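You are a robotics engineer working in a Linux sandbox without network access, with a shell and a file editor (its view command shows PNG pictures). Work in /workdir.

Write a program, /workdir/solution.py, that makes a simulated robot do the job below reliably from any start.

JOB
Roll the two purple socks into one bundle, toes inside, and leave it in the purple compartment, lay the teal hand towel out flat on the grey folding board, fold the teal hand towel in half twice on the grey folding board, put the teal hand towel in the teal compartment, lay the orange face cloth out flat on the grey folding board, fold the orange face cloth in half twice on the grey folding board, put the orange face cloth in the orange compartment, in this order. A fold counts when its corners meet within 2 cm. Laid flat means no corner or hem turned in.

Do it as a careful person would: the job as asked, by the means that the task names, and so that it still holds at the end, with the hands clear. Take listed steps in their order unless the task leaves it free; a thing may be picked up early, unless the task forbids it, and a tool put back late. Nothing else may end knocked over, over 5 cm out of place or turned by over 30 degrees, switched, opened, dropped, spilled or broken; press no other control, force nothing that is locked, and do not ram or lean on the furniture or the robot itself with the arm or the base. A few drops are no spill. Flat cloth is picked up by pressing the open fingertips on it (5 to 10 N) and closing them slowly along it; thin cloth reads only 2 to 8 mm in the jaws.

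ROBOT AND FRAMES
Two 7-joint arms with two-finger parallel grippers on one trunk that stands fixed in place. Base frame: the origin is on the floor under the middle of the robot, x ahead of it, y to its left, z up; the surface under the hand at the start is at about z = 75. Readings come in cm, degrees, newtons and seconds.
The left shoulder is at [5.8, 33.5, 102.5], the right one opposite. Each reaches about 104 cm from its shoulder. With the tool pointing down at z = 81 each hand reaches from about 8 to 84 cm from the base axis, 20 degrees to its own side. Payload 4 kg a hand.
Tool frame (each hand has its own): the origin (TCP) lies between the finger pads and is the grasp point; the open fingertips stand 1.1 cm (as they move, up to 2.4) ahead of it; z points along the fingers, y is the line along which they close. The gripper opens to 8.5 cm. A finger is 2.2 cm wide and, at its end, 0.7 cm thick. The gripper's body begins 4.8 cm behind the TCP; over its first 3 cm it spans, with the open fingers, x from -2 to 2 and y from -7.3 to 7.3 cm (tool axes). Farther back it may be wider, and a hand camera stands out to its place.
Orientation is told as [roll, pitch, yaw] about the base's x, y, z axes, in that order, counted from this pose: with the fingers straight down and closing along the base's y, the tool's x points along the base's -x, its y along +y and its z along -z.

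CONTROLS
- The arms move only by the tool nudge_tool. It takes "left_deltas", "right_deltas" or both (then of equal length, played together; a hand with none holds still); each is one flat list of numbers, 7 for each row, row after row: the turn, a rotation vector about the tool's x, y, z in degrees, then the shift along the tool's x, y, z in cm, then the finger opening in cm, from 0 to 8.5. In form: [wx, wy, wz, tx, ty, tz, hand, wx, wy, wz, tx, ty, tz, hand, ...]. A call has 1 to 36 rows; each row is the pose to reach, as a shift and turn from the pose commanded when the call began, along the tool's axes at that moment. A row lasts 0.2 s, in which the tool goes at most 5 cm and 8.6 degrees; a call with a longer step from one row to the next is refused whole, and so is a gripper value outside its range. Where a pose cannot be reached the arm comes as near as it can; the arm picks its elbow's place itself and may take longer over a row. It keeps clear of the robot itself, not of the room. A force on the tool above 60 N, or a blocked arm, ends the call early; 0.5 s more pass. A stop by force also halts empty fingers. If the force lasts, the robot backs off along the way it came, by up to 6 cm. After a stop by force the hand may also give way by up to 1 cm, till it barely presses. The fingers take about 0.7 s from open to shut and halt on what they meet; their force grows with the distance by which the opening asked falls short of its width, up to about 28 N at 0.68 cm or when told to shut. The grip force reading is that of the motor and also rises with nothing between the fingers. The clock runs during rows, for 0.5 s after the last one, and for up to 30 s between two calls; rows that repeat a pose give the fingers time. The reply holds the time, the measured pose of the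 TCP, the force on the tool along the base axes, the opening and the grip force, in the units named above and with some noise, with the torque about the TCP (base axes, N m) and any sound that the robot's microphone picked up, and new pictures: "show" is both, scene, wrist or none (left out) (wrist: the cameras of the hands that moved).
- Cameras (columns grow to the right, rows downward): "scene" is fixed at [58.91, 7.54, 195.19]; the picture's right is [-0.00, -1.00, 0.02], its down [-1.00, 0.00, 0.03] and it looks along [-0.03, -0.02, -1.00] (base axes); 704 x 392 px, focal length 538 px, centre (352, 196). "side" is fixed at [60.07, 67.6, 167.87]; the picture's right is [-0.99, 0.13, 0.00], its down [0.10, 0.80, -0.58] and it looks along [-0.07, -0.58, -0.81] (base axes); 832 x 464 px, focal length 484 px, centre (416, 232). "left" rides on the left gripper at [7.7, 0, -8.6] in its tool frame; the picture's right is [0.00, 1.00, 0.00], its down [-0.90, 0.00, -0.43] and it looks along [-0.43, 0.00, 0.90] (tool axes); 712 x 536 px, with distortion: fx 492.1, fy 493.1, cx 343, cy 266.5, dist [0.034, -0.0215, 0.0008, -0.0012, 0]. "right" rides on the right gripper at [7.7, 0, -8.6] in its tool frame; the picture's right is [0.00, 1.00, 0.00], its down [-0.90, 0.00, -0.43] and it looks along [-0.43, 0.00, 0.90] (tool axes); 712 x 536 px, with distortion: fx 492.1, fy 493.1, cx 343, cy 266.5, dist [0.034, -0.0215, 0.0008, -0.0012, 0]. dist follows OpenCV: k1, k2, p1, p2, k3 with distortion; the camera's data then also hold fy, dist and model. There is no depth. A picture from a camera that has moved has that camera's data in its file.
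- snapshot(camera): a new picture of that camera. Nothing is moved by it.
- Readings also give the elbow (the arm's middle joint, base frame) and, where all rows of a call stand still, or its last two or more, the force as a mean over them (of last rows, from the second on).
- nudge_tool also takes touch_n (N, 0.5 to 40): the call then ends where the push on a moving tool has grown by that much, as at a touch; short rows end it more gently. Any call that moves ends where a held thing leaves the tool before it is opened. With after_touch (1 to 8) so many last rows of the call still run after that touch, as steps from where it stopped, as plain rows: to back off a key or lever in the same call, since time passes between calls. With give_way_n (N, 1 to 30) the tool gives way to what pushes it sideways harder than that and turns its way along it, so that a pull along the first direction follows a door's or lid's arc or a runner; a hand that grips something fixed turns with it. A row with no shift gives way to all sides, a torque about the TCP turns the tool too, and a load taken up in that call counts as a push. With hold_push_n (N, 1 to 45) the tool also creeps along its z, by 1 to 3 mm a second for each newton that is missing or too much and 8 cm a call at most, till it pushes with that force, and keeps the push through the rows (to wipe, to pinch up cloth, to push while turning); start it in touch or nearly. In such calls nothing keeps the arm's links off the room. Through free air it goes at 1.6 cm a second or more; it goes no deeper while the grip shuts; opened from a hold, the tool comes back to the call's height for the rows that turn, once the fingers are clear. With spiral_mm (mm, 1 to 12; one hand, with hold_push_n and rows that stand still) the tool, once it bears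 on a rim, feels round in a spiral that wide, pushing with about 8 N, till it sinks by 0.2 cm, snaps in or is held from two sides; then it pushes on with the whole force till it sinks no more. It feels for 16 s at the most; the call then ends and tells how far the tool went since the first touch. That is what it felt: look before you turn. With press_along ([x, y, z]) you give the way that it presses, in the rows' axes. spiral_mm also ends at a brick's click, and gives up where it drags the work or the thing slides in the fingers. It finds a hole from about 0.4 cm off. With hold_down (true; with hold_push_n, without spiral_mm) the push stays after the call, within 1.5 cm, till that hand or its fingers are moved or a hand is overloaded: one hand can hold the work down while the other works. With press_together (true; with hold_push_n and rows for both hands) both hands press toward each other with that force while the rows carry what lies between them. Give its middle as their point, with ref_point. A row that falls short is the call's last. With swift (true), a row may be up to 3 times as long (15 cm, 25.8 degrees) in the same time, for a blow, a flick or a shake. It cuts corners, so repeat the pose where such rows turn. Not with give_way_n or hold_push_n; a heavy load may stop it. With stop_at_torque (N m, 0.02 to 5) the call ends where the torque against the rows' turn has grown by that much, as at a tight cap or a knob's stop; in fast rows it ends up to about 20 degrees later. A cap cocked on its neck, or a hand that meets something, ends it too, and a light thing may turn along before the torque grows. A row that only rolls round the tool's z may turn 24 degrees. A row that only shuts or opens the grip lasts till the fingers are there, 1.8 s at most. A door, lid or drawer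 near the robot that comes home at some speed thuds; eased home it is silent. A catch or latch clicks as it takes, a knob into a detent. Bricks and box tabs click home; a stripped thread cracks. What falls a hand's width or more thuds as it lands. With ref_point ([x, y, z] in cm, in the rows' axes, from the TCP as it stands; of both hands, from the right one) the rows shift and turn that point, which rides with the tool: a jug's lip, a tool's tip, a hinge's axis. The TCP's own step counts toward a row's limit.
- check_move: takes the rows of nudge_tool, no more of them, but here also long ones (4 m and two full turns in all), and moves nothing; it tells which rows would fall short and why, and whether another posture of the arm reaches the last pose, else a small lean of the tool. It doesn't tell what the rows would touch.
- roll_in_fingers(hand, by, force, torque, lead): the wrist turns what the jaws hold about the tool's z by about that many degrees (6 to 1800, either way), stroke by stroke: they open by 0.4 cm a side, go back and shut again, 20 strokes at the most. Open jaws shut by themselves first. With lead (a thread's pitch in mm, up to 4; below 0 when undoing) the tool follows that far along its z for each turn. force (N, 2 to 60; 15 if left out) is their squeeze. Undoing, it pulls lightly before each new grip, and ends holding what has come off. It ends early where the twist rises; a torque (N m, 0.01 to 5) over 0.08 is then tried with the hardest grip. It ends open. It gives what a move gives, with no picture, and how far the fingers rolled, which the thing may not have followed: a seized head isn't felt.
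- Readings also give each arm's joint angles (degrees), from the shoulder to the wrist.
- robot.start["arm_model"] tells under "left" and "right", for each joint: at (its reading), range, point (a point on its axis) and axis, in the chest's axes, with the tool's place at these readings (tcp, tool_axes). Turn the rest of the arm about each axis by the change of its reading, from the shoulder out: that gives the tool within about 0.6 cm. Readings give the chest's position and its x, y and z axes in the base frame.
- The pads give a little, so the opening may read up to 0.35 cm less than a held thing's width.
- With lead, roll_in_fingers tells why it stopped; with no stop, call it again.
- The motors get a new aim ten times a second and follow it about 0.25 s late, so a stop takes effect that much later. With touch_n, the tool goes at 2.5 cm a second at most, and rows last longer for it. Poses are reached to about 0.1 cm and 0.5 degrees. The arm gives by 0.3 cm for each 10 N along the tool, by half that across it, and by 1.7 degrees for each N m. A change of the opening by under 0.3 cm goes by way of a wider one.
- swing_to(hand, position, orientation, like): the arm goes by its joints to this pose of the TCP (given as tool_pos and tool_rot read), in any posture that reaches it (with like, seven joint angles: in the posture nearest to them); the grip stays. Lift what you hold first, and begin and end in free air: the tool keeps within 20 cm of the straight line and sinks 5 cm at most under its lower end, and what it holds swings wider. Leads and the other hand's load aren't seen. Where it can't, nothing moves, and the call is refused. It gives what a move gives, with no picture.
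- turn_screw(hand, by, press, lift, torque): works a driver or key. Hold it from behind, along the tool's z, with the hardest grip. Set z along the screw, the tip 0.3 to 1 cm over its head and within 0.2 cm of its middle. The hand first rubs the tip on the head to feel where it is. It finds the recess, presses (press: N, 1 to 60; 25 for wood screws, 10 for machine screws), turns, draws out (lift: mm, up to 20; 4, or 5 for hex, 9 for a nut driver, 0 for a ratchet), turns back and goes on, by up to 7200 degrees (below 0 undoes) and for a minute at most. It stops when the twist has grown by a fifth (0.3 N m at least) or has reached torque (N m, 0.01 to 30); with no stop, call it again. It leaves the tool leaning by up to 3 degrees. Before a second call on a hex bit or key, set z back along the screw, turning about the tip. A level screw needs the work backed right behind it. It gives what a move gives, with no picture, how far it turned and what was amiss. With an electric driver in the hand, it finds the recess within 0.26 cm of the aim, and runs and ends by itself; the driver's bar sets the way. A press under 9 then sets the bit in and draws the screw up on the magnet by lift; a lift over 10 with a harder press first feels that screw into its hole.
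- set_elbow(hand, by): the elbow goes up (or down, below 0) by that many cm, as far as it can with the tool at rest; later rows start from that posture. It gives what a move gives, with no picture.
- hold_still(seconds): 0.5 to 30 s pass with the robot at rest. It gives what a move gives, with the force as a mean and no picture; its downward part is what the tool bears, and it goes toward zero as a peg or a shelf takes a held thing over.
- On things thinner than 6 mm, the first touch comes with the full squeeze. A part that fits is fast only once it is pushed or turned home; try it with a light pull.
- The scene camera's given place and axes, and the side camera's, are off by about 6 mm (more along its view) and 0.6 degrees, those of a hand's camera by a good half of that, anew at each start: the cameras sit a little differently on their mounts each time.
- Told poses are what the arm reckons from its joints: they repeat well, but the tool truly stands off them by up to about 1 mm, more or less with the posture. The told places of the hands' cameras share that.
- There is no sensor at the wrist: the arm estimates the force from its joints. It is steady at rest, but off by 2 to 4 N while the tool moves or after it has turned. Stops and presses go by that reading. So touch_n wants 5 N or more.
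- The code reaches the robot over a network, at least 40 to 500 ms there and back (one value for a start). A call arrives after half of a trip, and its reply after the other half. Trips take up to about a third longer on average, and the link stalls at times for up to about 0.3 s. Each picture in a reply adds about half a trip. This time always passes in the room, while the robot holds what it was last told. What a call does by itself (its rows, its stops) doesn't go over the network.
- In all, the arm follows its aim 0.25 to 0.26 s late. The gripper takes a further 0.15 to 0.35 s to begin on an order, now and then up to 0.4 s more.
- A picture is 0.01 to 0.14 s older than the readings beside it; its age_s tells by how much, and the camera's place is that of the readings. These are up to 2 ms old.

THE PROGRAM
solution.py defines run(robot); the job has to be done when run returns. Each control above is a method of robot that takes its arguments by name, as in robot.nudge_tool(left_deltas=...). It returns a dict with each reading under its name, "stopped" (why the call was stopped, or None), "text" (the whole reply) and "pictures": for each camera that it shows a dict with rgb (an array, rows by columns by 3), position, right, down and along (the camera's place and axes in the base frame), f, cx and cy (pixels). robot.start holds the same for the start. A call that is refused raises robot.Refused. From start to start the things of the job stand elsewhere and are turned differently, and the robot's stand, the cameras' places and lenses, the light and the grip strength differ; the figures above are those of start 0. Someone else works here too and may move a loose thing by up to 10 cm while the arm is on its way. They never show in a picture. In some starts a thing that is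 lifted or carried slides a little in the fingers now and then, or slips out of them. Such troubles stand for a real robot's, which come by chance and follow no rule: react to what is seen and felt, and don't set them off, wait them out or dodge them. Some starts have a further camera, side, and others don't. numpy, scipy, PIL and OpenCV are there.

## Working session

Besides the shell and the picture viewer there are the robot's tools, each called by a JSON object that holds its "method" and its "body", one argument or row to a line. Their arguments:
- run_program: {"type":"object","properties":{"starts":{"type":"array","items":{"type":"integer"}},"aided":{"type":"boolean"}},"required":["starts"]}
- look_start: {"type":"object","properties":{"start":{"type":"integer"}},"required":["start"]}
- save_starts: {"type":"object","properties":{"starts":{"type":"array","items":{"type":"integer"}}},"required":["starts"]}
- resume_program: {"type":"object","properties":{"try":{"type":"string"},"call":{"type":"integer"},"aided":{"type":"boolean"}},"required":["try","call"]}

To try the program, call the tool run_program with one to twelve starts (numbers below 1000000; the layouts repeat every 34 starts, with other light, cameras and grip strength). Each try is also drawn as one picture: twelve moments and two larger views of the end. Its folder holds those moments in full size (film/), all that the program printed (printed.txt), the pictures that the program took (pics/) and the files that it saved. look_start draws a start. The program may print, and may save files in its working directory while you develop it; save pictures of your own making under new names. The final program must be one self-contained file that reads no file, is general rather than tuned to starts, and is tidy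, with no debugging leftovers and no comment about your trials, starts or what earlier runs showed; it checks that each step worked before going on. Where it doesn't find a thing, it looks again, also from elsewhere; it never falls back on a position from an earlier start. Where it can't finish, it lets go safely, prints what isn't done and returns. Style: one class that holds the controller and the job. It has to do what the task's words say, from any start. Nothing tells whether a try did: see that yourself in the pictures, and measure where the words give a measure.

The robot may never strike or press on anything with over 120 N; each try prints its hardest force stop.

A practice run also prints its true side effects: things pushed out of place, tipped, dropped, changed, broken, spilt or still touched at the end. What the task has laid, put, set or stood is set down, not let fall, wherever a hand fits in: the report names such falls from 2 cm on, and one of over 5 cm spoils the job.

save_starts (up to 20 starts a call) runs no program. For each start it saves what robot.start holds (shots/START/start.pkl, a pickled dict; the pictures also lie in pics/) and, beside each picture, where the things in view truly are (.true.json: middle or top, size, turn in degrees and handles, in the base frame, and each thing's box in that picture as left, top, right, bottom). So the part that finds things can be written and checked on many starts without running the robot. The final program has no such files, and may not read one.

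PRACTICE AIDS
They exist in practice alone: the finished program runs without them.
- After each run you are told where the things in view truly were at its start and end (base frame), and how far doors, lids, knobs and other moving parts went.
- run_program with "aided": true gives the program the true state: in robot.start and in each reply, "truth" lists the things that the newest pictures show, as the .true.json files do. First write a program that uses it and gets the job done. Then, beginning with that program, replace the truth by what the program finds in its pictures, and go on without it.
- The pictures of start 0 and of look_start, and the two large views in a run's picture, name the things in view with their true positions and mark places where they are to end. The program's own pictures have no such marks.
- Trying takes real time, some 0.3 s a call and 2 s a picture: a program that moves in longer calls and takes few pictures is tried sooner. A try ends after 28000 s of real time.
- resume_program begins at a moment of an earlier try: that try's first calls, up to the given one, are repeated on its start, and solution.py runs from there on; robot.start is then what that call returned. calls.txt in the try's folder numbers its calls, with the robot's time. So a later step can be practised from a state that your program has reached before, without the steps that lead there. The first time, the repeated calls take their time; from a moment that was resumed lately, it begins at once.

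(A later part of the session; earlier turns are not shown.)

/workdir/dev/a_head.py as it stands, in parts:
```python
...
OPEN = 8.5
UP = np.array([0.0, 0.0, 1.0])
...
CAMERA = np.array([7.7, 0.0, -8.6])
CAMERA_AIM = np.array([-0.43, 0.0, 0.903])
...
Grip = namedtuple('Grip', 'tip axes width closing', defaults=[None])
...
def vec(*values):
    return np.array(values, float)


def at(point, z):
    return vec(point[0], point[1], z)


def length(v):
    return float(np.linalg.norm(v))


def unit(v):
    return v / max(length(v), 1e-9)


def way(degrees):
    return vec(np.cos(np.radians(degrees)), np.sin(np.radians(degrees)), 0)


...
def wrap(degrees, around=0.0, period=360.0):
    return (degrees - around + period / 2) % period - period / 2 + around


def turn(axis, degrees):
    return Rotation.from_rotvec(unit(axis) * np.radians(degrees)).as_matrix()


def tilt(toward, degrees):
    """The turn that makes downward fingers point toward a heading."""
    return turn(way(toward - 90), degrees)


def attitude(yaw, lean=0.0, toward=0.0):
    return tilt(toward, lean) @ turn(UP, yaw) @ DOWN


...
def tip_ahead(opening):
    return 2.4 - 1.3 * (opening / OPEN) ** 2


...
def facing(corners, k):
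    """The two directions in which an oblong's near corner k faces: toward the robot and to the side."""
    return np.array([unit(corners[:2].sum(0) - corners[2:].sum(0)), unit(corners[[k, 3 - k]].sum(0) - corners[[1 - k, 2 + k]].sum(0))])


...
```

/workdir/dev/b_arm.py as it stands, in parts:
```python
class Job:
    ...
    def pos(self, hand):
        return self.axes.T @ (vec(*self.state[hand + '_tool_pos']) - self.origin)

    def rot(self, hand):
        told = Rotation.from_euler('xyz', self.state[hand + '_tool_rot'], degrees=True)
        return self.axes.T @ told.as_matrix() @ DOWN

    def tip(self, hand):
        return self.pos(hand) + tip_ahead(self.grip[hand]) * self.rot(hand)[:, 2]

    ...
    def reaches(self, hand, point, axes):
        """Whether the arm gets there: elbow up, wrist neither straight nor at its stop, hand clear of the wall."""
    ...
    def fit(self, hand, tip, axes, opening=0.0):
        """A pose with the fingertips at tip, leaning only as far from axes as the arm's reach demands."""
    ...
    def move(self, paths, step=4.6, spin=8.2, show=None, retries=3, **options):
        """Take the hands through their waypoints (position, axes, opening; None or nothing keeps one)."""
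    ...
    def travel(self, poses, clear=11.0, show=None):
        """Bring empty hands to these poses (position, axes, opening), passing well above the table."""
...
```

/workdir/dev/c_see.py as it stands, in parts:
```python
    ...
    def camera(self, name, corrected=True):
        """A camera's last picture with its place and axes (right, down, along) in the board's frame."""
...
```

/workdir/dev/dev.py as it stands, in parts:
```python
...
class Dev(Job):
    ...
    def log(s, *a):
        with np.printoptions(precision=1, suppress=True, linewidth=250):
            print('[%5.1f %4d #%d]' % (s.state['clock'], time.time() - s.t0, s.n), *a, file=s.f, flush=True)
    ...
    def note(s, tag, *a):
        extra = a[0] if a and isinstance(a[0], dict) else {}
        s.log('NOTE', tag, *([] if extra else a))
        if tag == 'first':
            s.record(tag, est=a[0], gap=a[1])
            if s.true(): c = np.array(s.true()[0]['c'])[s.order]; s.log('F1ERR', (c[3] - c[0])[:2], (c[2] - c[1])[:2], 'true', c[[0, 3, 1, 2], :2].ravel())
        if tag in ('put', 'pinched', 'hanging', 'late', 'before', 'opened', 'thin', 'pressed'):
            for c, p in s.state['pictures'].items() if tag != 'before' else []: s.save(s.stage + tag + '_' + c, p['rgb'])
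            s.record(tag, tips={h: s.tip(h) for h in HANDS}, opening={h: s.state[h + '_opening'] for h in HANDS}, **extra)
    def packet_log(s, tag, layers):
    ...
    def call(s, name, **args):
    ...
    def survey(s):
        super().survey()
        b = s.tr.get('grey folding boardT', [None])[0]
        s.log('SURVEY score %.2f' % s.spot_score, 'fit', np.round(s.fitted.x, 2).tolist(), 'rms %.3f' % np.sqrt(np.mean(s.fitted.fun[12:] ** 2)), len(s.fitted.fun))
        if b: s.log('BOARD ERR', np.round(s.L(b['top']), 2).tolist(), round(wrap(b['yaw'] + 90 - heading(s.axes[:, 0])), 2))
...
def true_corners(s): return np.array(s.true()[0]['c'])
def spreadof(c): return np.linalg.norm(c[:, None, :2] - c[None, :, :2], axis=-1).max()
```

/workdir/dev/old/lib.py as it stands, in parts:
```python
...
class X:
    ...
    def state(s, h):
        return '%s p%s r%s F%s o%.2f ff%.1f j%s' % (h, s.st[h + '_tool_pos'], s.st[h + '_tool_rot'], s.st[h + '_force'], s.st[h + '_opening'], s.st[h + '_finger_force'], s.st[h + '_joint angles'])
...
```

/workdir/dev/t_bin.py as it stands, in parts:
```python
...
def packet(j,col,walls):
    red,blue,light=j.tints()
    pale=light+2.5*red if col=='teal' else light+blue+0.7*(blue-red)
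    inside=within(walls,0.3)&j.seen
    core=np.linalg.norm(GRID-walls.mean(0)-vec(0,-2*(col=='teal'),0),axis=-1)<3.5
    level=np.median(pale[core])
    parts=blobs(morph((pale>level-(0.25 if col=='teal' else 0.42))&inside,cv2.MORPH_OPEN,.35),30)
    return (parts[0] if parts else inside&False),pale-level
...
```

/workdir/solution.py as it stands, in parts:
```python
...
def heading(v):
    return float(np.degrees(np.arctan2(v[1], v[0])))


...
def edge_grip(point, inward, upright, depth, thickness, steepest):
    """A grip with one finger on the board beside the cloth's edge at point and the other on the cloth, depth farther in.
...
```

```bash
cd /workdir/dev; cat c_see.py
```

```text
    # Pictures

    def camera(self, name, corrected=True):
        """A camera's last picture with its place and axes (right, down, along) in the board's frame."""
        picture = self.state['pictures'][name]
        axes = self.axes.T @ np.stack([picture[k] for k in ('right', 'down', 'along')], 1)
        place = self.local(*picture['position'])
        if corrected and name in self.mount:
            place, axes = self.remounted(place, axes, self.mount[name])
        return picture, place, axes

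    @staticmethod
    def remounted(place, axes, error):
        return place + axes @ error[:3], axes @ Rotation.from_rotvec(error[3:], degrees=True).as_matrix()

    def sample(self, name, points, corrected=True):
        """What a camera shows at these points: log colour, and how steeply each is seen (0 where it isn't)."""
        picture, place, axes = self.camera(name, corrected)
        rays = (points - place).astype('f4')
        x, y, depth = np.moveaxis(rays @ axes.astype('f4'), -1, 0)
        x, y = (np.clip(k / np.maximum(depth, 1e-3), -3, 3) for k in (x, y))
        r2 = x * x + y * y
        seen = (depth > 1) & (r2 < 2.5)
        if name in HANDS:
            seen &= (y < 0.09) | (np.abs(x) < 0.27) & (self.grip[name] > 8)
        if 'dist' in picture:
            k1, k2, p1, p2, k3 = map(float, picture['dist'])
            q = 1 + r2 * (k1 + r2 * (k2 + r2 * k3))
            x, y = x * q + 2 * p1 * x * y + p2 * (r2 + 2 * x * x), y * q + p1 * (r2 + 2 * y * y) + 2 * p2 * x * y
        col, row = picture['cx'] + picture['f'] * x, picture['cy'] + picture.get('fy', picture['f']) * y
        height, width = picture['rgb'].shape[:2]
        seen &= (col > 1) & (col < width - 2) & (row > 1) & (row < height - 2)
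        smooth = cv2.GaussianBlur(picture['rgb'].astype('f4'), (0, 0), 0.7)
        colour = np.log(cv2.remap(smooth, col.astype('f4'), row.astype('f4'), cv2.INTER_LINEAR) + 4)
        return colour - self.white.get(name, 0), seen * -rays[..., 2] / np.linalg.norm(rays, axis=-1)

    def chart(self, cameras, z, anew=True):
        """Join the cameras' last pictures into one plan of the table at height z, with the mat's grey as zero."""
        if anew:
            self.plan, self.steep, self.crease = np.zeros(GRID.shape, 'f4'), np.zeros(U.shape, 'f4'), np.zeros(U.shape, 'f4')
        for name in cameras:
            colour, steep = self.sample(name, GRID + z * UP)
            better, both = steep > self.steep, (np.minimum(steep, self.steep) > 0.7)
            if area(both) > 50:
                colour += np.median(self.plan[both] - colour[both])
            self.plan[better] = colour[better]
            self.crease[better] = ndimage.gaussian_gradient_magnitude(colour.mean(-1), 1.0)[better] / CELL
            self.steep = np.maximum(self.steep, steep)
        self.seen = self.steep > 0

    def tints(self):
        r, g, b = np.moveaxis(cv2.GaussianBlur(self.plan, (0, 0), 0.8), -1, 0)
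        return r - g, b - g, g

    def coloured(self, colour):
        """Where the plan shows the colour of the socks or of one of the cloths."""
        red, blue, light = self.tints()
        if colour == 'purple':
            mask = (red + blue > 0.3) & (red > 0.05) & (blue > 0.12)
        elif colour == 'orange':
            mask = (red - blue > np.where(ON_MAT, 0.5, 0.8)) & (red > 0.2)
        else:
            mask = (red < -0.2) & (blue > -0.25)
        mask = morph(mask & self.seen & (light > -2.2), cv2.MORPH_OPEN, 0.15)
        if colour == 'teal' and mask.any():
            total, weight = (cv2.blur(k.astype('f4'), (41, 41)) for k in (light * mask, mask))
            mask |= morph(mask, cv2.MORPH_CLOSE, 1.5) & (light > total / (weight + 1e-6) + 0.12)
        return mask

    def eye(self, hand, target, height):
        """A pose from which the hand's camera looks at target, from straight above if the arm reaches."""
        target, yaw = at(target, 0), 90 * SIDE[hand]
        outward = heading(target - self.shoulder(hand))
        for lean in sorted(range(-30, 66, 3), key=abs):
            axes = tilt(outward, lean) @ attitude(yaw, 25.5, -yaw)
            point = target - axes @ (height * CAMERA_AIM + CAMERA)
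            if self.reaches(hand, point, axes):
                break
        return point, axes, OPEN

    def park(self, hand):
        return self.eye(hand, vec(np.clip(self.local(52, 0, 0)[0], -12, 0), 33 * SIDE[hand]), 38)

    def look(self, z, targets=(vec(-2, 18), vec(-2, -18)), height=39.0):
        """Chart the board with both hands' cameras."""
        self.travel({h: self.eye(h, target, height) for h, target in zip(HANDS, targets)}, show='wrist')
        self.need_pictures(HANDS)
        self.chart(HANDS, z)

    def look_at(self, hand, target, z, height=36.0, anew=True):
        """Chart a place with one hand's camera; the other hand makes room."""
        poses = {h: self.eye(h, target, height) if h == hand else self.park(h) for h in HANDS}
        self.travel(poses, show='wrist')
        self.need_pictures([hand])
        self.chart([hand], z, anew)

    def need_pictures(self, cameras):
        pictures = dict(self.state.get('pictures') or {})
        for name in cameras:
            if name not in pictures:
                pictures.update(self.call('snapshot', camera=name)['pictures'])
        self.state['pictures'] = pictures

    def moved(self, hands, colour, mask):
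        """Whether the hands' cameras show a thing to lie otherwise than in mask."""
        self.need_pictures(hands)
        self.chart(hands, 0.6)
        near = np.zeros(U.shape, bool)
        for h in hands:
            near |= np.linalg.norm(GRID - at(self.tip(h), 0), axis=-1) < 8
        return area(morph((self.coloured(colour) != mask) & near & self.seen, cv2.MORPH_OPEN, 0.8)) > 6

    # Finding the board and the compartments

    def survey(self):
        for hand in HANDS:
            if self.wound_up(hand):
                self.swing(hand, self.pos(hand), self.rot(hand))
        self.state['pictures'] = self.robot.start['pictures']
        if not self.spot_board():
            for hand in HANDS:
                self.swing(hand, vec(38, 48 * SIDE[hand], 108), attitude(45 * SIDE[hand]))
            self.state['pictures'] = {}
            self.need_pictures(self.robot.start['pictures'])
            if not self.spot_board():
                raise GaveUp('the folding board was not found')
        self.touch_board()
        self.calibrate()

    def spot_board(self):
        """Find roughly, by the fixed cameras, a grey oblong with purple on it and wood round it."""
        x, y = np.meshgrid(np.arange(0, 130, 0.5), np.arange(-110, 130, 0.5), indexing='ij')
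        fixed = [name for name in self.state['pictures'] if name not in HANDS]
        warm, purple = np.zeros(x.shape, 'f4'), np.zeros(x.shape, 'f4')
        for name in fixed:
            colour, steep = self.sample(name, np.stack([x, y, 0 * x + 76], -1))
            r, g, b = np.moveaxis(colour, -1, 0)
            warm += (r - b > 0.2) * (steep > 0) / len(fixed)
            purple += (r + b - 2 * g > 0.3) * (b > g) * (steep > 0) / len(fixed)
        best = (0.0,)
        dx, dy = np.meshgrid(*[np.arange(-32, 32.1, 0.5)] * 2, indexing='ij')
        for yaw in range(-88, 90, 2):
            c, s, _ = way(yaw)
            out = np.maximum(np.abs(dx * c + dy * s) - MAT[0], np.abs(dy * c - dx * s) - MAT[1]) + 0.5
            ring, brim, inside = ((k / k.sum()).astype('f4') for k in ((out > 0) & (out < 2.5), (out <= 0) & (out > -2.5), out <= 0))
            score = cv2.filter2D(warm, -1, ring - brim - inside) + cv2.filter2D(purple, -1, inside)
            k = np.unravel_index(np.argmax(score), score.shape)
            best = max(best, (float(score[k]), x[k], y[k], yaw))
        self.spot_score = best[0]
        if best[0] < 0.45:
            return False
        self.origin, self.axes = vec(best[1], best[2], 76), turn(UP, best[3])
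        for name in fixed:
            self.balance(name)
        self.chart(fixed[:1], 0)
        return True

    def balance(self, name):
        """Take the colour in which a camera shows the mat as its white."""
        self.white.pop(name, None)
        colour, steep = self.sample(name, GRID[::5, ::5])
        r, g, b = np.moveaxis(colour, -1, 0)
        grey = ON_MAT[::5, ::5] & (steep > 0) & (np.abs(r + b - 2 * g) < 0.15) & (r - b < 0.15) & (g > 4)
        if grey.sum() > 50:
            self.white[name] = np.median(colour[grey], 0)

    def touch_board(self):
        """Feel the board's height on a bare spot."""
        bare = ndimage.distance_transform_edt(ON_MAT & ~self.coloured('purple')) * CELL
        hand = self.nearer_hand(0 * UP)
        spot = GRID.reshape(-1, 3)[np.argmax(np.minimum(bare, 5) - 0.01 * np.linalg.norm(GRID - self.shoulder(hand), axis=-1))]
        point, axes = self.fit(hand, spot + 2.5 * UP, attitude(90 * SIDE[hand]))
        self.travel({h: (point + 2 * UP, axes, 0) if h == hand else self.park(h) for h in HANDS})
        self.move({hand: [(point,), (), ()]})
        if not self.move({hand: [(point - 6 * UP,)]}, step=0.3, touch_n=7):
            self.move({hand: [()] * 4}, hold_push_n=5)
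            self.origin[2] += (self.pos(hand) - over(0 * UP, self.rot(hand), 0))[2]

    def mat_edges(self, hand):
        """Rays, in the camera's axes, to the mat's edges: for each edge its normal and the rays."""
        _, place, axes = self.camera(hand, False)
        across, found = np.arange(-3, 3.01, 0.05), []
        for k in range(4):
            normal, along = way(90 * k), way(90 * k + 90)
            feet = MAT[k % 2] * normal + np.arange(3 - MAT[1 - k % 2], MAT[1 - k % 2] - 3, 0.5)[:, None] * along
            colour, steep = self.sample(hand, feet[:, None] + across[:, None] * normal, False)
            warmth = ndimage.gaussian_filter1d(colour[..., 0] - colour[..., 2], 1.0, axis=1)
            points = []
            for foot, profile, seen in zip(feet, warmth, steep > 0):
                i = np.argmax(profile > 0.28)
                if 12 < i < len(across) - 8 and seen[i - 12:i + 8].all() and np.abs(profile[i - 12:i - 6]).max() < 0.1:
                    points.append(foot + np.interp(0.28, profile[i - 1:i + 1], across[i - 1:i + 1]) * normal)
            if len(points) > 8:
                found.append((hand, place, axes, k, (np.array(points) - place) @ axes))
        return found

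    def calibrate(self):
        """Fit the board's place and the mounting errors of the hands' cameras to the mat's edges in several views."""
        edges = []
        for view in range(3):
            if view == 0:
                poses = {h: self.eye(h, vec(-2, 16 * SIDE[h]), 39) for h in HANDS}
            else:
                poses = {h: (*self.fit(h, vec((-1, -12)[view - 1], 17 * SIDE[h], 18), attitude((180, 20)[view - 1] * SIDE[h]), OPEN), OPEN)
                         for h in HANDS}
            self.travel(poses, show='wrist')
            self.need_pictures(HANDS)
            for h in HANDS:
                if view == 0:
                    self.balance(h)
                edges += self.mat_edges(h)
        if len({edge[3] for edge in edges}) < 4:
            raise GaveUp('the edges of the folding board were not found')

        def misfit(x):
            parts = [np.r_[8 * (x[3:5] - MAT), x[5:]] * 0.28]
            for hand, place, axes, k, rays in edges:
                place, axes = self.remounted(place, axes, x[5:11] if hand == 'left' else x[11:])
                rays = rays @ axes.T
                hits = place - rays * place[2] / rays[:, 2:]
                parts.append((hits - at(x, 0)) @ way(90 * k + x[2]) - x[3 + k % 2])
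            return np.concatenate(parts)

        self.fitted = optimize.least_squares(misfit, np.r_[0, 0, 0, MAT, np.zeros(12)], loss='soft_l1', f_scale=0.08)
        x = self.fitted.x
        self.mount = {'left': x[5:11], 'right': x[11:]}
        self.origin, self.axes = self.origin + self.axes @ at(x, 0), self.axes @ turn(UP, x[2])

    def compartments(self):
        """The floors of the three compartments in the plan, by colour."""
        red, blue, light = self.tints()
        floors = {'purple': (red + blue > 0.35) & (blue > 0.15), 'teal': (red < -0.3) & (blue > -0.25),
                  'orange': (red - blue > 1.0)}
        found = {}
        for colour, mask in floors.items():
            for part in blobs(morph(mask & self.seen & ~AT_BOARD, cv2.MORPH_OPEN, 0.5), 100):
                _, size, _ = cv2.minAreaRect(outline(part)[:, :2].astype('f4'))
                if area(part) > 0.8 * size[0] * size[1]:
                    found.setdefault(colour, []).append(box(part))
        return found

    def find_sorter(self):
        """Find the three compartments that lie side by side: by a fixed camera or a hand's, then from close by."""
        def side_by_side():
            found = self.compartments()
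            for purple in found.get('purple', []):
                near = {c: min(found[c], key=lambda k: length(k.mean(0) - purple.mean(0))) for c in found}
                if len(near) == 3 and all(length(k.mean(0) - purple.mean(0)) < 24 for k in near.values()):
                    return near
            return None

        self.need_pictures(['scene'])
        self.balance('scene')
        self.chart(['scene'], FLOOR)
        rough = side_by_side()
        places = [(np.min(list(rough.values()), (0, 1)) + np.max(list(rough.values()), (0, 1))) / 2] if rough else []
        for place in places + [vec(0, -42, 0), vec(0, 42, 0)]:
            hand = self.nearer_hand(place)
            for u in (-8.5, 8.5):
                self.look_at(hand, place + vec(u, 2 * SIDE[hand], 0), FLOOR, 40, anew=u < 0)
            self.bins = side_by_side() or rough
            if self.bins:
                return
        raise GaveUp('the compartments were not found')

    def check_sorter(self, colour):
        """Look whether an empty compartment still stands where it was found; if not, find the sorter anew."""
        self.view_compartment(colour)
        floor = within(self.bins[colour], 0.8) & self.seen
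        if area(floor & self.coloured(colour)) < 0.9 * area(floor):
            self.find_sorter()

    def view_compartment(self, colour):
        middle = self.bins[colour].mean(0)
        hand = self.nearer_hand(middle)
        corner = self.bins[colour][HANDS.index(hand)]
        self.look_at(hand, vec(middle[0] - 1.5, corner[1] - 6 * SIDE[hand], 0), FLOOR + 1.5, 40)

    def contents(self, colour):
        """The mask of the thing in the compartment of its own colour, which is paler than the floor; or None."""
        red, blue, light = self.tints()
        depth = np.dstack([red, blue]) @ TINT[colour] / length(TINT[colour]) ** 2
        pale, inside = light - 1.5 * depth, within(self.bins[colour], 0.3) & self.seen
        if area(inside) < 100:
            return None
        parts = blobs(morph(inside & (pale > np.percentile(pale[inside], 75) - PALER[colour]), cv2.MORPH_OPEN, 0.35), 30)
        return parts[0] if parts and 0.6 < np.median(depth[parts[0]]) < 1.15 else None

    def loose(self, colour):
        """Where the plan shows the socks or a cloth, leaving out their compartment's floor and the things beyond it."""
        sorter = np.mean(list(self.bins.values()), (0, 1))
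        mask = self.coloured(colour) & ~within(self.bins[colour], -1.0) & (V * np.sign(sorter[1]) < abs(sorter[1]) + 17)
        contents = self.contents(colour)
        return mask if contents is None else morph(mask | contents, cv2.MORPH_CLOSE, 0.8)

    def search(self, colour, places):
        """Look at these places in turn; gives the middle of the socks or the cloth where they show, or None."""
        for place in places:
            self.look_at(self.nearer_hand(place), place, 0.5, 40)
            parts = blobs(self.loose(colour), 40)
            if parts:
                return GRID[parts[0]].mean(0)
        return None
```

```bash
cd /workdir/dev; python - <<'E'
import json,numpy as np
for s in (108,105,112):
  for l in open('/workdir/runs/016_start%d/data.jsonl'%s):
    r=json.loads(l)
    if r['tag']=='before': print(s,r['n'],np.round(r['packet'],1).tolist(),np.round(r['edge'],1)); break
E
cat > x0.py <<'E'
LIMIT = 3000
PACKETS = {}
class X(Dev):
    def setup(s):
        s.what = 'teal'; s.call('snapshot', camera='scene')
        b = s.tr['grey folding boardT'][0]; s.origin, s.axes = vec(*b['top']), turn(UP, wrap(b['yaw'] + 90, 0, 180))
        c = true_corners(s); s.o = np.argsort(c[:, 2]); s.c0 = c[s.o]; s.log('C0', s.c0.ravel()); s.shots = []
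    def viewer(s, target, head=-55, down=17, dist=30):
        axes = tilt(head, 90 - down - 25.5) @ attitude(head); s.target = target
        point = target - axes @ (dist * CAMERA_AIM + CAMERA) + 0 * UP
        axes = turn(way(head - 90), 0) @ axes
        s.log('VIEWER', point, s.reaches('left', point, axes), axes @ CAMERA_AIM)
        s.travel({'left': (point, axes, OPEN)})
    def snap(s, tag, up=0):
        s.call('snapshot', camera='left'); p, place, ax = s.camera('left', False)
        q = (s.target + up * UP - place) @ ax; x, y = int(p['cx'] + p['f'] * q[0] / q[2]), int(p['cy'] + p['fy'] * q[1] / q[2])
        im = np.pad(p['rgb'], ((300, 300), (300, 300), (0, 0)))[y + 300 - 80:y + 300 + 110, x + 300 - 150:x + 300 + 150][::-1, ::-1]
        im = cv2.resize(np.ascontiguousarray(im), None, fx=1.6, fy=1.6, interpolation=cv2.INTER_CUBIC); cv2.putText(im, tag, (4, 16), 0, .6, (255, 0, 0), 2); s.shots.append(im)
        s.report(tag)
    def report(s, tag):
        c = true_corners(s)[s.o]; d = c - s.c0; t = s.tip('right')
        print('%-8s tip in %.1f z %.1f o %.2f F %s | in' % (tag, (t - s.edge) @ s.inward, t[2], s.state['right_opening'], np.round(s.state['right_force']).astype(int)), ' '.join('%4.1f' % x for x in d @ s.inward),
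              '| side', ' '.join('%4.1f' % x for x in d @ np.cross(UP, s.inward)), '| z', ' '.join('%4.1f' % x for x in c[:, 2]), '| gap %.2f' % spreadof(c), file=open('res.txt', 'a'))
    def finish(s):
        S = s.shots + [0 * s.shots[0]] * (-len(s.shots) % 3)
        cv2.imwrite('sheet.jpg', np.vstack([np.hstack(S[k:k + 3]) for k in range(0, len(S), 3)])[:, :, ::-1])
    def aim(s, packet):
        s.packet = packet; s.inward = -unit(facing(packet, 1).sum(0)); layers = s.c0 * [1, 1, 0]; middle = layers.mean(0)
        s.edge = middle + np.min((layers - middle) @ s.inward) * s.inward
        s.viewer(s.edge + 5 * s.inward + 1.5 * UP)
    def press(s, grip, push=7.5):
        p, r = s.fit('right', grip.tip, grip.axes, grip.width)
        s.travel({'right': (p + 7 * UP, r, grip.width)})
        s.move({'right': [(p + 2 * UP,), (p + 0.9 * UP,), (p + 0.3 * UP,)]}, step=3)
        s.move({'right': [()] * 4}, hold_push_n=push); s.snap('pressed')
    def close(s, grip, parts=(4, 8, 99), push=7.5):
        p0, r0, k = s.pos('right'), s.rot('right'), 0
        for n in parts:
            rows = grip.closing[k:n]; dz = 0 if not k else s.pos('right')[2] - (p0 + grip.closing[k - 1][0])[2]; k = n
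            s.move({'right': [(p0 + a + dz * UP, b @ r0, w) for a, b, w in rows] + [()] * 2 * (n > 50)}, hold_push_n=push); s.snap('close')
    def lift_lay(s, height=2.8):
        h = 'right'; spot, axes = at(s.tip(h), 0), s.rot(h); tail = s.packet[3] - spot; hang = length(tail)
        lifting = [at(spot + f * tail, z * hang) for f, z in ((0.02, 0.25), (0.2, 0.6), (0.5, 0.9))] + [at(spot + 0.6 * tail, hang + 5)]
        s.move({h: [s.fit(h, lifting[0], axes)]}, step=2.3); s.snap('lift', 2)
        s.move({h: [s.fit(h, p, axes) for p in lifting[1:]] + [()]}, step=2.3)
        laying = ((1, hang + 5), (1, hang + 0.5), (0.5, 0.75 * hang), (0.22, 0.42 * hang + 1), (0.06, height + 1.3), (0, height))
        s.move({h: [s.fit(h, at(spot + f * tail, z), axes) for f, z in laying] + [()]}, step=2); s.snap('put', 1)
    def open_up(s):
        h, course = 'right', -s.inward; point = s.pos(h) + 2.0 * course + 0.3 * UP; swept = point + 2.5 * course
        s.move({h: [(None, None, s.state[h + '_opening'] + 0.9), ((s.pos(h) + point) / 2, None, 3.2), (point, None, 5.2), (), (), ()]}, step=2.2); s.snap('opened', 1)
        s.move({h: [(swept,)]}, step=2.2); s.snap('swept', 1)
        s.move({h: [(swept + 2 * UP,), (swept + 6 * UP,)]}, step=2.2); s.snap('end')
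def run(robot):
    s = X(robot)
    try: s.setup(); experiment(s)
    except Exception: print(traceback.format_exc())
    s.finish()
E
cat build.sh
```

```text
108 72 [[-15.2, -0.8, 0.0], [-16.2, -19.1, 0.0], [-4.6, -20.1, 0.0], [-2.6, -1.1, 0.0]] [-16.6 -18.9   0. ]
105 87 [[-15.0, -0.3, 0.0], [-15.0, -20.0, 0.0], [-4.1, -20.1, 0.0], [-2.5, -0.7, 0.0]] [-15.9 -19.3   0. ]
112 114 [[-14.4, 0.1, 0.0], [-14.7, -20.2, 0.0], [-2.1, -19.3, 0.0], [-2.2, -0.2, 0.0]] [-14.4 -20.    0. ]
#!/bin/bash
cd /workdir/dev; cat a_head.py b_arm.py c_see.py d_socks.py e_cloth.py f_fold.py $( [ -f g_job.py ] && echo g_job.py ) dev.py $@ > ../solution.py
```

```bash
cd /workdir/dev; cat > x1.py <<'E'
PK = np.array([[-15.2, -0.8, 0.0], [-16.2, -19.1, 0.0], [-4.6, -20.1, 0.0], [-2.6, -1.1, 0.0]])
def experiment(s):
    s.aim(PK); s.snap('before')
    grip = edge_grip(s.edge, s.inward, attitude(heading(s.inward) - 90), 7.2, 1.0, 17)
    s.press(grip); s.close(grip); s.lift_lay(); s.open_up()
E
sh build.sh x0.py x1.py; python -c "import ast;ast.parse(open('/workdir/solution.py').read())"
```

```text
(no output)
```

{"method": "resume_program", "body": {
  "try": "016_start108",
  "call": 72,
  "aided": true
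}}

```text
start 108: the program crashed; ended at 199 s after 0 calls; force stops 0; side effects: none; picture: runs/017_start108/film.png
truly, at the start (base frame, cm): purple compartment top [43.9, -50.0, 75.5], turned -90.0 degrees; purple sock middle [49.7, 1.7, 76.5], its own corners (two of the hem, then the upper outer ends) [[36.5, -12.2, 76.8], [57.6, -2.5, 76.3], [58.6, 19.9, 76.4], [50.5, 19.9, 76.7]], the middle of its top edge [47.6, 0.3, 76.4], 100% lying open; purple sock middle [62.5, -4.3, 76.5], its own corners (two of the hem, then the upper outer ends) [[49.3, -18.2, 76.8], [70.4, -8.5, 76.3], [71.4, 13.9, 76.4], [63.3, 13.9, 76.7]], the middle of its top edge [60.4, -5.7, 76.4], 100% lying open; teal hand towel middle [62.5, 34.1, 77.1], its own corners [[50.6, 42.9, 76.2], [53.9, 25.1, 75.7], [68.8, 25.3, 79.9], [70.7, 43.5, 77.6]], 36% lying open; grey folding board top [53.5, -1.2, 76.2], turned -90.0 degrees; teal compartment top [61.1, -41.5, 75.5], turned -90.0 degrees; orange face cloth middle [43.9, 33.6, 77.0], its own corners [[48.6, 41.6, 81.5], [37.7, 42.5, 76.6], [39.1, 28.3, 80.9], [49.4, 25.0, 75.7]], 45% lying open; orange compartment top [43.9, -34.3, 75.5], turned -90.0 degrees; cream wash tray middle [54.0, 34.1, 76.7], turned -88.0 degrees; grey folding board middle [53.5, -1.2, 75.6], turned -90.0 degrees; wooden linen sorter middle [52.5, -41.5, 76.6], turned -90.0 degrees
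truly, at the end (base frame, cm): purple compartment top [43.9, -50.0, 75.5], turned -90.0 degrees; purple sock middle [50.5, 65.8, 80.6], its own corners (two of the hem, then the upper outer ends) [[48.5, 59.5, 76.2], [54.8, 70.9, 77.1], [45.1, 72.0, 79.3], [45.3, 65.1, 79.7]], the middle of its top edge [53.2, 63.8, 80.8], 38% lying open; purple sock middle [40.6, -72.3, 77.6], its own corners (two of the hem, then the upper outer ends) [[29.8, -69.9, 75.1], [40.4, -78.3, 77.6], [46.5, -69.0, 77.6], [41.5, -67.5, 77.1]], the middle of its top edge [42.9, -71.5, 79.7], 42% lying open; teal hand towel middle [43.9, -11.1, 77.5], its own corners [[37.2, -19.1, 78.3], [37.4, -20.3, 77.5], [37.1, -19.9, 77.1], [37.4, -19.8, 76.5]], 26% lying open; grey folding board top [53.5, -1.2, 76.2], turned -90.0 degrees; teal compartment top [61.1, -41.5, 75.5], turned -90.0 degrees; orange face cloth middle [44.3, 33.6, 76.9], its own corners [[51.3, 42.0, 81.0], [37.7, 42.5, 76.5], [39.0, 28.3, 80.8], [49.4, 25.0, 75.6]], 50% lying open; orange compartment top [43.9, -34.3, 75.5], turned -90.0 degrees; cream wash tray middle [54.0, 34.1, 76.7], turned -88.0 degrees; grey folding board middle [53.5, -1.2, 75.6], turned -90.0 degrees; wooden linen sorter middle [52.5, -41.5, 76.6], turned -90.0 degrees; folded grey t-shirt middle [42.1, 70.0, 78.1], turned -89.0 degrees; folded grey t-shirt middle [41.6, 69.4, 76.0], turned -91.0 degrees
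Traceback (most recent call last):
  File "solution.py", line 1445, in run
    s = X(robot)
  File "solution.py", line 1300, in __init__
    s.rng = np.random.default_rng(int(abs(robot.start['pictures']['scene']['position'][1]) * 100))
                                          ~~~~~~~~~~~~~~~~~~~~~~~^^^^^^^^^
KeyError: 'scene'
```

```bash
cd /workdir/dev; sed -i "s/s.rng = np.random.default_rng(int(abs(robot.start\['pictures'\]\['scene'\]\['position'\]\[1\]) \* 100))/s.rng = np.random.default_rng(int(abs(robot.start['right_tool_pos'][1] * robot.start['left_tool_pos'][0]) * 100))/" dev.py; sh build.sh x0.py x1.py
```

```text
(no output)
```

{"method": "resume_program", "body": {
  "try": "016_start108",
  "call": 72,
  "aided": true
}}

```text
start 108: the program ran to its end; ended at 232 s after 28 calls; force stops 0; side effects: none; picture: runs/018_start108/film.png
truly, at the start (base frame, cm): purple compartment top [43.9, -50.0, 75.5], turned -90.0 degrees; purple sock middle [49.7, 1.7, 76.5], its own corners (two of the hem, then the upper outer ends) [[36.5, -12.2, 76.8], [57.6, -2.5, 76.3], [58.6, 19.9, 76.4], [50.5, 19.9, 76.7]], the middle of its top edge [47.6, 0.3, 76.4], 100% lying open; purple sock middle [62.5, -4.3, 76.5], its own corners (two of the hem, then the upper outer ends) [[49.3, -18.2, 76.8], [70.4, -8.5, 76.3], [71.4, 13.9, 76.4], [63.3, 13.9, 76.7]], the middle of its top edge [60.4, -5.7, 76.4], 100% lying open; teal hand towel middle [62.5, 34.1, 77.1], its own corners [[50.6, 42.9, 76.2], [53.9, 25.1, 75.7], [68.8, 25.3, 79.9], [70.7, 43.5, 77.6]], 36% lying open; grey folding board top [53.5, -1.2, 76.2], turned -90.0 degrees; teal compartment top [61.1, -41.5, 75.5], turned -90.0 degrees; orange face cloth middle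 [43.9, 33.6, 77.0], its own corners [[48.6, 41.6, 81.5], [37.7, 42.5, 76.6], [39.1, 28.3, 80.9], [49.4, 25.0, 75.7]], 45% lying open; orange compartment top [43.9, -34.3, 75.5], turned -90.0 degrees; cream wash tray middle [54.0, 34.1, 76.7], turned -88.0 degrees; grey folding board middle [53.5, -1.2, 75.6], turned -90.0 degrees; wooden linen sorter middle [52.5, -41.5, 76.6], turned -90.0 degrees
truly, at the end (base frame, cm): purple compartment top [43.9, -50.0, 75.5], turned -90.0 degrees; purple sock middle [50.5, 65.8, 80.6], its own corners (two of the hem, then the upper outer ends) [[48.5, 59.5, 76.2], [54.8, 70.9, 77.1], [45.1, 72.0, 79.3], [45.3, 65.1, 79.7]], the middle of its top edge [53.2, 63.8, 80.8], 38% lying open; purple sock middle [40.6, -72.3, 77.6], its own corners (two of the hem, then the upper outer ends) [[29.8, -69.9, 75.1], [40.4, -78.3, 77.6], [46.5, -69.0, 77.6], [41.5, -67.5, 77.1]], the middle of its top edge [42.9, -71.5, 79.7], 42% lying open; teal hand towel middle [44.3, -11.3, 77.4], its own corners [[36.4, -18.8, 77.9], [37.2, -20.2, 77.5], [37.5, -20.0, 77.0], [37.8, -19.5, 76.5]], 27% lying open; grey folding board top [53.5, -1.2, 76.2], turned -90.0 degrees; teal compartment top [61.1, -41.5, 75.5], turned -90.0 degrees; orange face cloth middle [44.3, 33.6, 76.9], its own corners [[51.3, 42.0, 81.0], [37.7, 42.5, 76.5], [39.0, 28.3, 80.8], [49.4, 25.0, 75.6]], 50% lying open; orange compartment top [43.9, -34.3, 75.5], turned -90.0 degrees; grey folding board middle [53.5, -1.2, 75.6], turned -90.0 degrees; wooden linen sorter middle [52.5, -41.5, 76.6], turned -90.0 degrees; cream wash tray middle [54.0, 34.1, 76.7], turned -88.0 degrees
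```

```bash
cd /workdir/runs; d=$(ls -d *_start* | tail -1); echo $d; cat $d/res.txt; grep -E "VIEWER|!|swing" $d/log.txt | cut -c1-200; cat $d/printed.txt | tail
```

```text
018_start108
before   tip in 2.4 z 23.8 o 8.53 F [-1 -2  0] | in  0.0  0.0  0.0  0.0 | side  0.0  0.0  0.0  0.0 | z  0.3  0.9  1.3  2.1 | gap 1.22
pressed  tip in 3.4 z 0.7 o 8.24 F [0 0 5] | in  0.0  0.1  0.0  0.2 | side  0.0 -0.1  0.0 -0.1 | z  0.4  1.0  1.5  2.6 | gap 1.20
close    tip in 4.7 z 0.7 o 5.69 F [-1 -2 11] | in  1.8  2.0  2.0  1.1 | side -0.1 -0.0 -0.0 -0.1 | z  0.4  1.0  1.5  2.8 | gap 1.00
close    tip in 6.0 z 0.7 o 2.99 F [-3 -2  8] | in  4.3  4.6  4.4  3.6 | side -0.1 -0.0  0.0  0.7 | z  0.7  1.1  1.8  4.7 | gap 1.70
close    tip in 7.2 z 0.8 o 1.40 F [0 0 7] | in  6.2  6.5  6.2  4.6 | side -0.1 -0.1 -0.1  0.6 | z  1.1  1.6  2.2  5.3 | gap 1.93
lift     tip in 7.5 z 3.7 o 1.37 F [-1 -1  0] | in  6.5  6.7  6.5  4.9 | side  0.0 -0.0 -0.1  0.3 | z  4.0  4.5  5.1  8.3 | gap 1.75
put      tip in 7.3 z 3.1 o 1.37 F [ 0 -1  2] | in  6.3  6.5  6.3  4.7 | side -0.2 -0.3 -0.4 -0.3 | z  3.4  3.8  4.4  7.6 | gap 1.51
opened   tip in 5.2 z 3.8 o 5.18 F [1 1 0] | in  0.8  2.6  2.4  1.6 | side  0.1 -0.3 -0.1  0.9 | z  1.3  4.2  4.9  5.5 | gap 2.05
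swept    tip in 2.6 z 3.9 o 5.18 F [ 1 -1  0] | in  0.5  0.2 -0.1 -0.4 | side -0.0 -0.3  0.2  0.8 | z  0.3  0.8  1.3  1.7 | gap 1.63
end      tip in 2.6 z 9.8 o 5.18 F [1 0 0] | in  0.5  0.2 -0.1 -0.4 | side -0.0 -0.3  0.2  0.8 | z  0.3  0.8  1.3  1.7 | gap 1.63
[198.5    1 #1] VIEWER [-22.5  -1.4  10.2] False [ 0.5 -0.8 -0.3]
[205.1    9 #3]    ! left hand out of reach, approached as far as the arm can: row 1 (row 1: joint 4, 5 at its end (1 is at the shoulder); short by 0.8 cm and 3.0 degrees)
[206.9   12 #5]    ! left hand out of reach, approached as far as the arm can: row 1 (row 1: joint 4, 5 at its end (1 is at the shoulder); short by 1.0 cm and 4.0 degrees)
```

View /workdir/runs/018_start108/sheet.jpg

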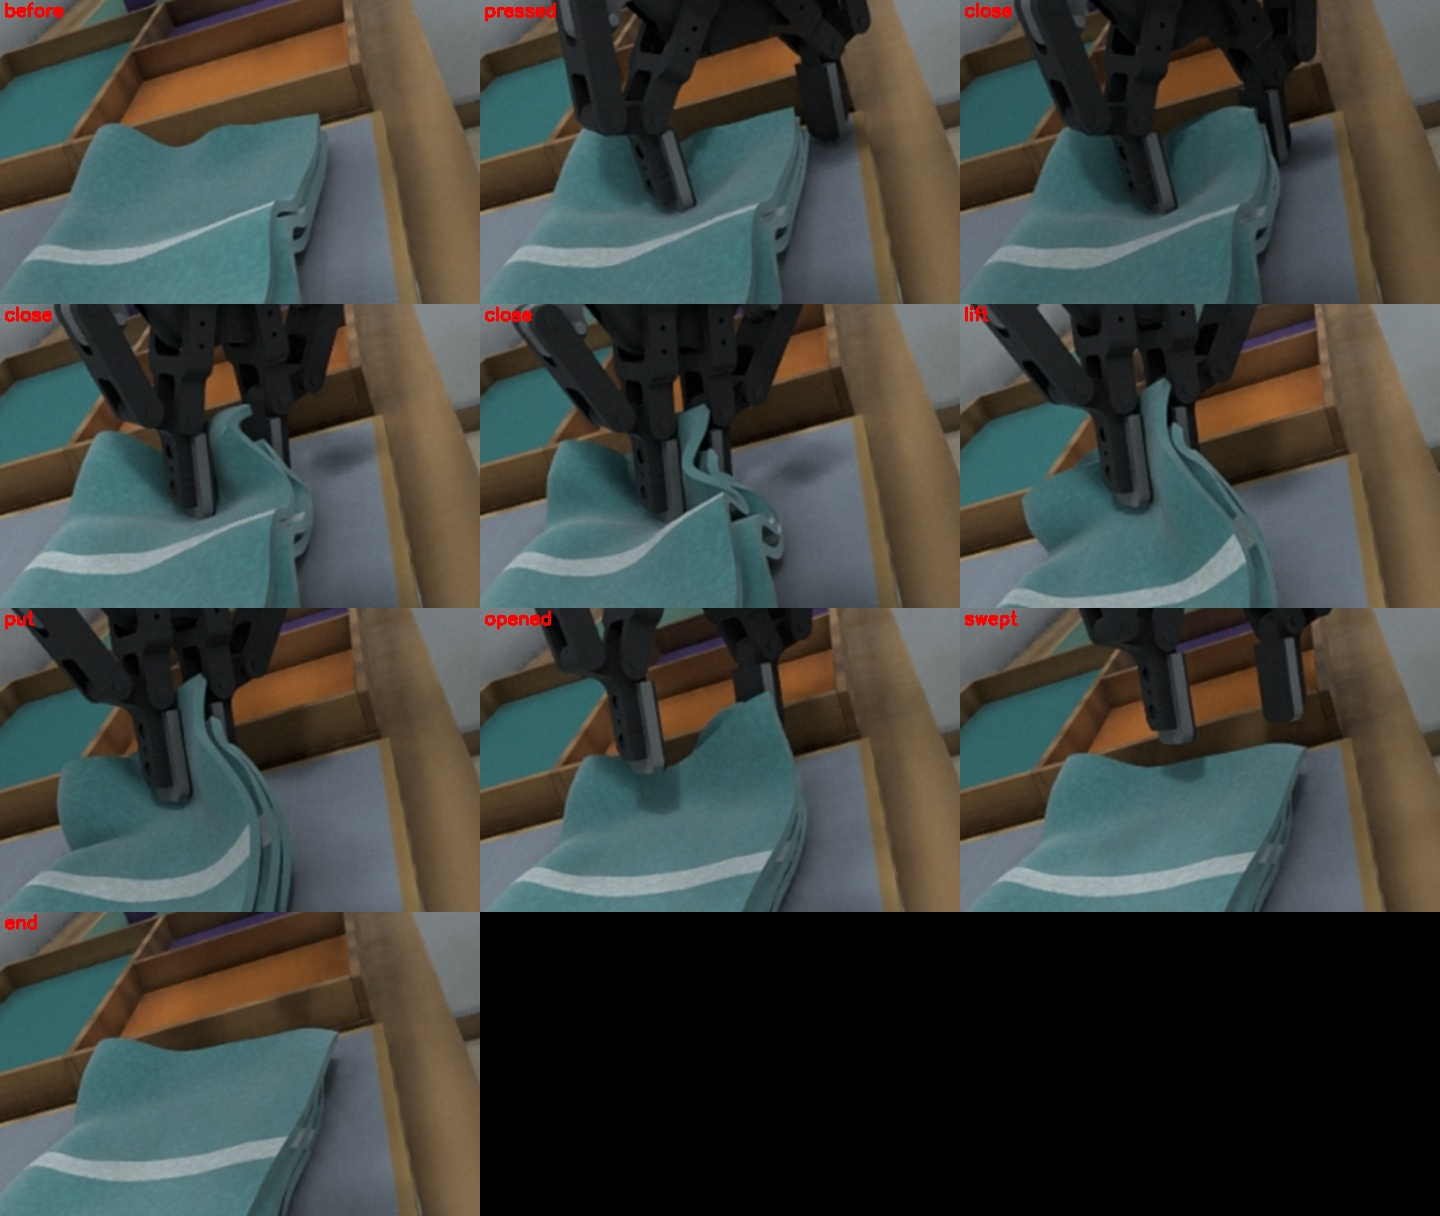

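```bash
cd /workdir/dev; cat > x2.py <<'E'
PK = {108: np.array([[-15.2, -0.8, 0.0], [-16.2, -19.1, 0.0], [-4.6, -20.1, 0.0], [-2.6, -1.1, 0.0]]),
      105: np.array([[-15.0, -0.3, 0.0], [-15.0, -20.0, 0.0], [-4.1, -20.1, 0.0], [-2.5, -0.7, 0.0]]),
      112: np.array([[-14.4, 0.1, 0.0], [-14.7, -20.2, 0.0], [-2.1, -19.3, 0.0], [-2.2, -0.2, 0.0]])}
def grip2(point, inward, upright, depth, thickness, steepest, n, lag):
    widths = np.linspace(depth + 0.9, thickness, n)
    leans = [tilt(heading(inward), min(np.degrees(np.arcsin(thickness / (w + 0.7))), steepest)) for w in widths]
    tips = [depth * inward - w / 2 * lean @ inward for w, lean in zip(widths, leans)]
    places = [tip - (tip_ahead(w) + tip_ahead(widths[0])) / 2 * lean @ upright[:, 2] for tip, w, lean in zip(tips, widths, leans)]
    closing = [(places[np.clip(k - lag, 0, n - 1)] - places[0], leans[np.clip(k - lag, 0, n - 1)] @ leans[0].T, widths[k] if k < n else 0) for k in range(1, n + max(lag, 1))]
    return Grip(at(point + tips[0], 0.25), leans[0] @ upright, widths[0], closing)
def experiment(s):
    P = dict(start=108, n=12, lag=0, push=7.5, thick=1.0, cant=17, depth=7.2, height=2.8, pics=0, parts=(99,)); P.update(W); print(W, file=open('res.txt', 'a'))
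    if not P['pics']:
        s.viewer = lambda *a: None; s.finish = lambda: None
        def snap(tag, up=0):
            if tag in ('close', 'end'): s.call('snapshot', camera='right'); s.report(tag)
        s.snap = snap
    s.aim(PK[P['start']])
    grip = grip2(s.edge, s.inward, attitude(heading(s.inward) - 90), P['depth'], P['thick'], P['cant'], P['n'], P['lag'])
    s.press(grip, P['push']); s.close(grip, P['parts'], P['push']); s.lift_lay(P['height']); s.open_up()
E
cat > v.sh <<'E'
#!/bin/bash
cd /workdir/dev; echo "W = dict($1)" > xw.py; sh build.sh x0.py ${2:-x2.py} xw.py
d=$(ls -d /workdir/runs/*_start* | tail -1); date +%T; cat $d/res.txt $d/printed.txt 2>/dev/null
E
chmod +x v.sh; ./v.sh "n=12" >/dev/null
```

```text
(no output)
```

{"method": "resume_program", "body": {
  "try": "016_start108",
  "call": 72,
  "aided": true
}}

```text
start 108: the program ran to its end; ended at 221 s after 13 calls; force stops 0; side effects: none; picture: runs/019_start108/film.png
truly, at the start (base frame, cm): purple compartment top [43.9, -50.0, 75.5], turned -90.0 degrees; purple sock middle [49.7, 1.7, 76.5], its own corners (two of the hem, then the upper outer ends) [[36.5, -12.2, 76.8], [57.6, -2.5, 76.3], [58.6, 19.9, 76.4], [50.5, 19.9, 76.7]], the middle of its top edge [47.6, 0.3, 76.4], 100% lying open; purple sock middle [62.5, -4.3, 76.5], its own corners (two of the hem, then the upper outer ends) [[49.3, -18.2, 76.8], [70.4, -8.5, 76.3], [71.4, 13.9, 76.4], [63.3, 13.9, 76.7]], the middle of its top edge [60.4, -5.7, 76.4], 100% lying open; teal hand towel middle [62.5, 34.1, 77.1], its own corners [[50.6, 42.9, 76.2], [53.9, 25.1, 75.7], [68.8, 25.3, 79.9], [70.7, 43.5, 77.6]], 36% lying open; grey folding board top [53.5, -1.2, 76.2], turned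 -90.0 degrees; teal compartment top [61.1, -41.5, 75.5], turned -90.0 degrees; orange face cloth middle [43.9, 33.6, 77.0], its own corners [[48.6, 41.6, 81.5], [37.7, 42.5, 76.6], [39.1, 28.3, 80.9], [49.4, 25.0, 75.7]], 45% lying open; orange compartment top [43.9, -34.3, 75.5], turned -90.0 degrees; cream wash tray middle [54.0, 34.1, 76.7], turned -88.0 degrees; grey folding board middle [53.5, -1.2, 75.6], turned -90.0 degrees; wooden linen sorter middle [52.5, -41.5, 76.6], turned -90.0 degrees
truly, at the end (base frame, cm): purple compartment top [43.9, -50.0, 75.5], turned -90.0 degrees; purple sock middle [50.5, 65.8, 80.6], its own corners (two of the hem, then the upper outer ends) [[48.5, 59.5, 76.2], [54.8, 70.9, 77.1], [45.1, 72.0, 79.3], [45.3, 65.1, 79.7]], the middle of its top edge [53.2, 63.8, 80.8], 38% lying open; purple sock middle [40.6, -72.3, 77.6], its own corners (two of the hem, then the upper outer ends) [[29.8, -69.9, 75.1], [40.4, -78.3, 77.6], [46.5, -69.0, 77.6], [41.5, -67.5, 77.1]], the middle of its top edge [42.9, -71.5, 79.7], 42% lying open; teal hand towel middle [44.4, -10.8, 77.5], its own corners [[36.8, -18.8, 77.6], [37.8, -20.0, 77.2], [38.1, -19.8, 76.8], [39.0, -19.3, 76.5]], 26% lying open; grey folding board top [53.5, -1.2, 76.2], turned -90.0 degrees; teal compartment top [61.1, -41.5, 75.5], turned -90.0 degrees; orange face cloth middle [44.3, 33.6, 76.9], its own corners [[51.3, 42.0, 81.0], [37.7, 42.5, 76.5], [39.0, 28.3, 80.8], [49.4, 25.0, 75.6]], 50% lying open; orange compartment top [43.9, -34.3, 75.5], turned -90.0 degrees; grey folding board middle [53.5, -1.2, 75.6], turned -90.0 degrees; cream wash tray middle [54.0, 34.1, 76.7], turned -88.0 degrees; wooden linen sorter middle [52.5, -41.5, 76.6], turned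 -90.0 degrees; folded grey t-shirt middle [42.1, 70.0, 78.1], turned -89.0 degrees; folded grey t-shirt middle [41.6, 69.4, 76.0], turned -91.0 degrees
```

```bash
/workdir/dev/v.sh "n=32,lag=1"
```

```text
20:27:56
{'n': 12}
close    tip in 6.8 z 0.9 o 1.33 F [ 0 -4  6] | in  5.9  6.2  5.9  4.3 | side -0.1 -0.1 -0.1  0.5 | z  1.0  1.4  2.0  5.3 | gap 1.90
end      tip in 2.2 z 9.7 o 5.18 F [ 1  0 -1] | in  1.5  0.8  0.5 -0.1 | side -0.7 -0.6 -0.0  0.5 | z  0.3  0.6  1.0  1.4 | gap 2.26
```

{"method": "resume_program", "body": {
  "try": "016_start108",
  "call": 72,
  "aided": true
}}

```text
start 108: the program ran to its end; ended at 225 s after 13 calls; force stops 0; side effects: none; picture: runs/020_start108/film.png
truly, at the start (base frame, cm): purple compartment top [43.9, -50.0, 75.5], turned -90.0 degrees; purple sock middle [49.7, 1.7, 76.5], its own corners (two of the hem, then the upper outer ends) [[36.5, -12.2, 76.8], [57.6, -2.5, 76.3], [58.6, 19.9, 76.4], [50.5, 19.9, 76.7]], the middle of its top edge [47.6, 0.3, 76.4], 100% lying open; purple sock middle [62.5, -4.3, 76.5], its own corners (two of the hem, then the upper outer ends) [[49.3, -18.2, 76.8], [70.4, -8.5, 76.3], [71.4, 13.9, 76.4], [63.3, 13.9, 76.7]], the middle of its top edge [60.4, -5.7, 76.4], 100% lying open; teal hand towel middle [62.5, 34.1, 77.1], its own corners [[50.6, 42.9, 76.2], [53.9, 25.1, 75.7], [68.8, 25.3, 79.9], [70.7, 43.5, 77.6]], 36% lying open; grey folding board top [53.5, -1.2, 76.2], turned -90.0 degrees; teal compartment top [61.1, -41.5, 75.5], turned -90.0 degrees; orange face cloth middle [43.9, 33.6, 77.0], its own corners [[48.6, 41.6, 81.5], [37.7, 42.5, 76.6], [39.1, 28.3, 80.9], [49.4, 25.0, 75.7]], 45% lying open; orange compartment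 top [43.9, -34.3, 75.5], turned -90.0 degrees; cream wash tray middle [54.0, 34.1, 76.7], turned -88.0 degrees; grey folding board middle [53.5, -1.2, 75.6], turned -90.0 degrees; wooden linen sorter middle [52.5, -41.5, 76.6], turned -90.0 degrees
truly, at the end (base frame, cm): purple compartment top [43.9, -50.0, 75.5], turned -90.0 degrees; purple sock middle [50.5, 65.8, 80.6], its own corners (two of the hem, then the upper outer ends) [[48.5, 59.5, 76.2], [54.8, 70.9, 77.1], [45.1, 72.0, 79.3], [45.3, 65.1, 79.7]], the middle of its top edge [53.2, 63.8, 80.8], 38% lying open; purple sock middle [40.6, -72.3, 77.6], its own corners (two of the hem, then the upper outer ends) [[29.8, -69.9, 75.1], [40.4, -78.3, 77.6], [46.5, -69.0, 77.6], [41.5, -67.5, 77.1]], the middle of its top edge [42.9, -71.5, 79.7], 42% lying open; teal hand towel middle [44.6, -11.0, 77.4], its own corners [[36.5, -18.2, 77.9], [37.2, -19.5, 77.5], [37.4, -19.4, 76.9], [37.7, -18.7, 76.5]], 27% lying open; grey folding board top [53.5, -1.2, 76.2], turned -90.0 degrees; teal compartment top [61.1, -41.5, 75.5], turned -90.0 degrees; orange face cloth middle [44.3, 33.6, 76.9], its own corners [[51.3, 42.0, 81.0], [37.7, 42.5, 76.5], [39.0, 28.3, 80.8], [49.4, 25.0, 75.6]], 50% lying open; orange compartment top [43.9, -34.3, 75.5], turned -90.0 degrees; grey folding board middle [53.5, -1.2, 75.6], turned -90.0 degrees; cream wash tray middle [54.0, 34.1, 76.7], turned -88.0 degrees; wooden linen sorter middle [52.5, -41.5, 76.6], turned -90.0 degrees; folded grey t-shirt middle [42.1, 70.0, 78.1], turned -89.0 degrees; folded grey t-shirt middle [41.6, 69.4, 76.0], turned -91.0 degrees
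```

```bash
/workdir/dev/v.sh "n=32,lag=1,push=14"
```

```text
20:30:48
{'n': 32, 'lag': 1}
close    tip in 6.9 z 0.8 o 1.37 F [-1 -1  7] | in  6.0  6.1  6.0  4.3 | side -0.2 -0.2 -0.1  0.5 | z  1.1  1.7  2.0  5.5 | gap 1.96
end      tip in 2.2 z 9.7 o 5.26 F [ 2  0 -1] | in  0.9  0.6  0.4  0.1 | side  0.6  0.2  0.7  1.1 | z  0.3  0.7  1.3  1.7 | gap 1.50
```

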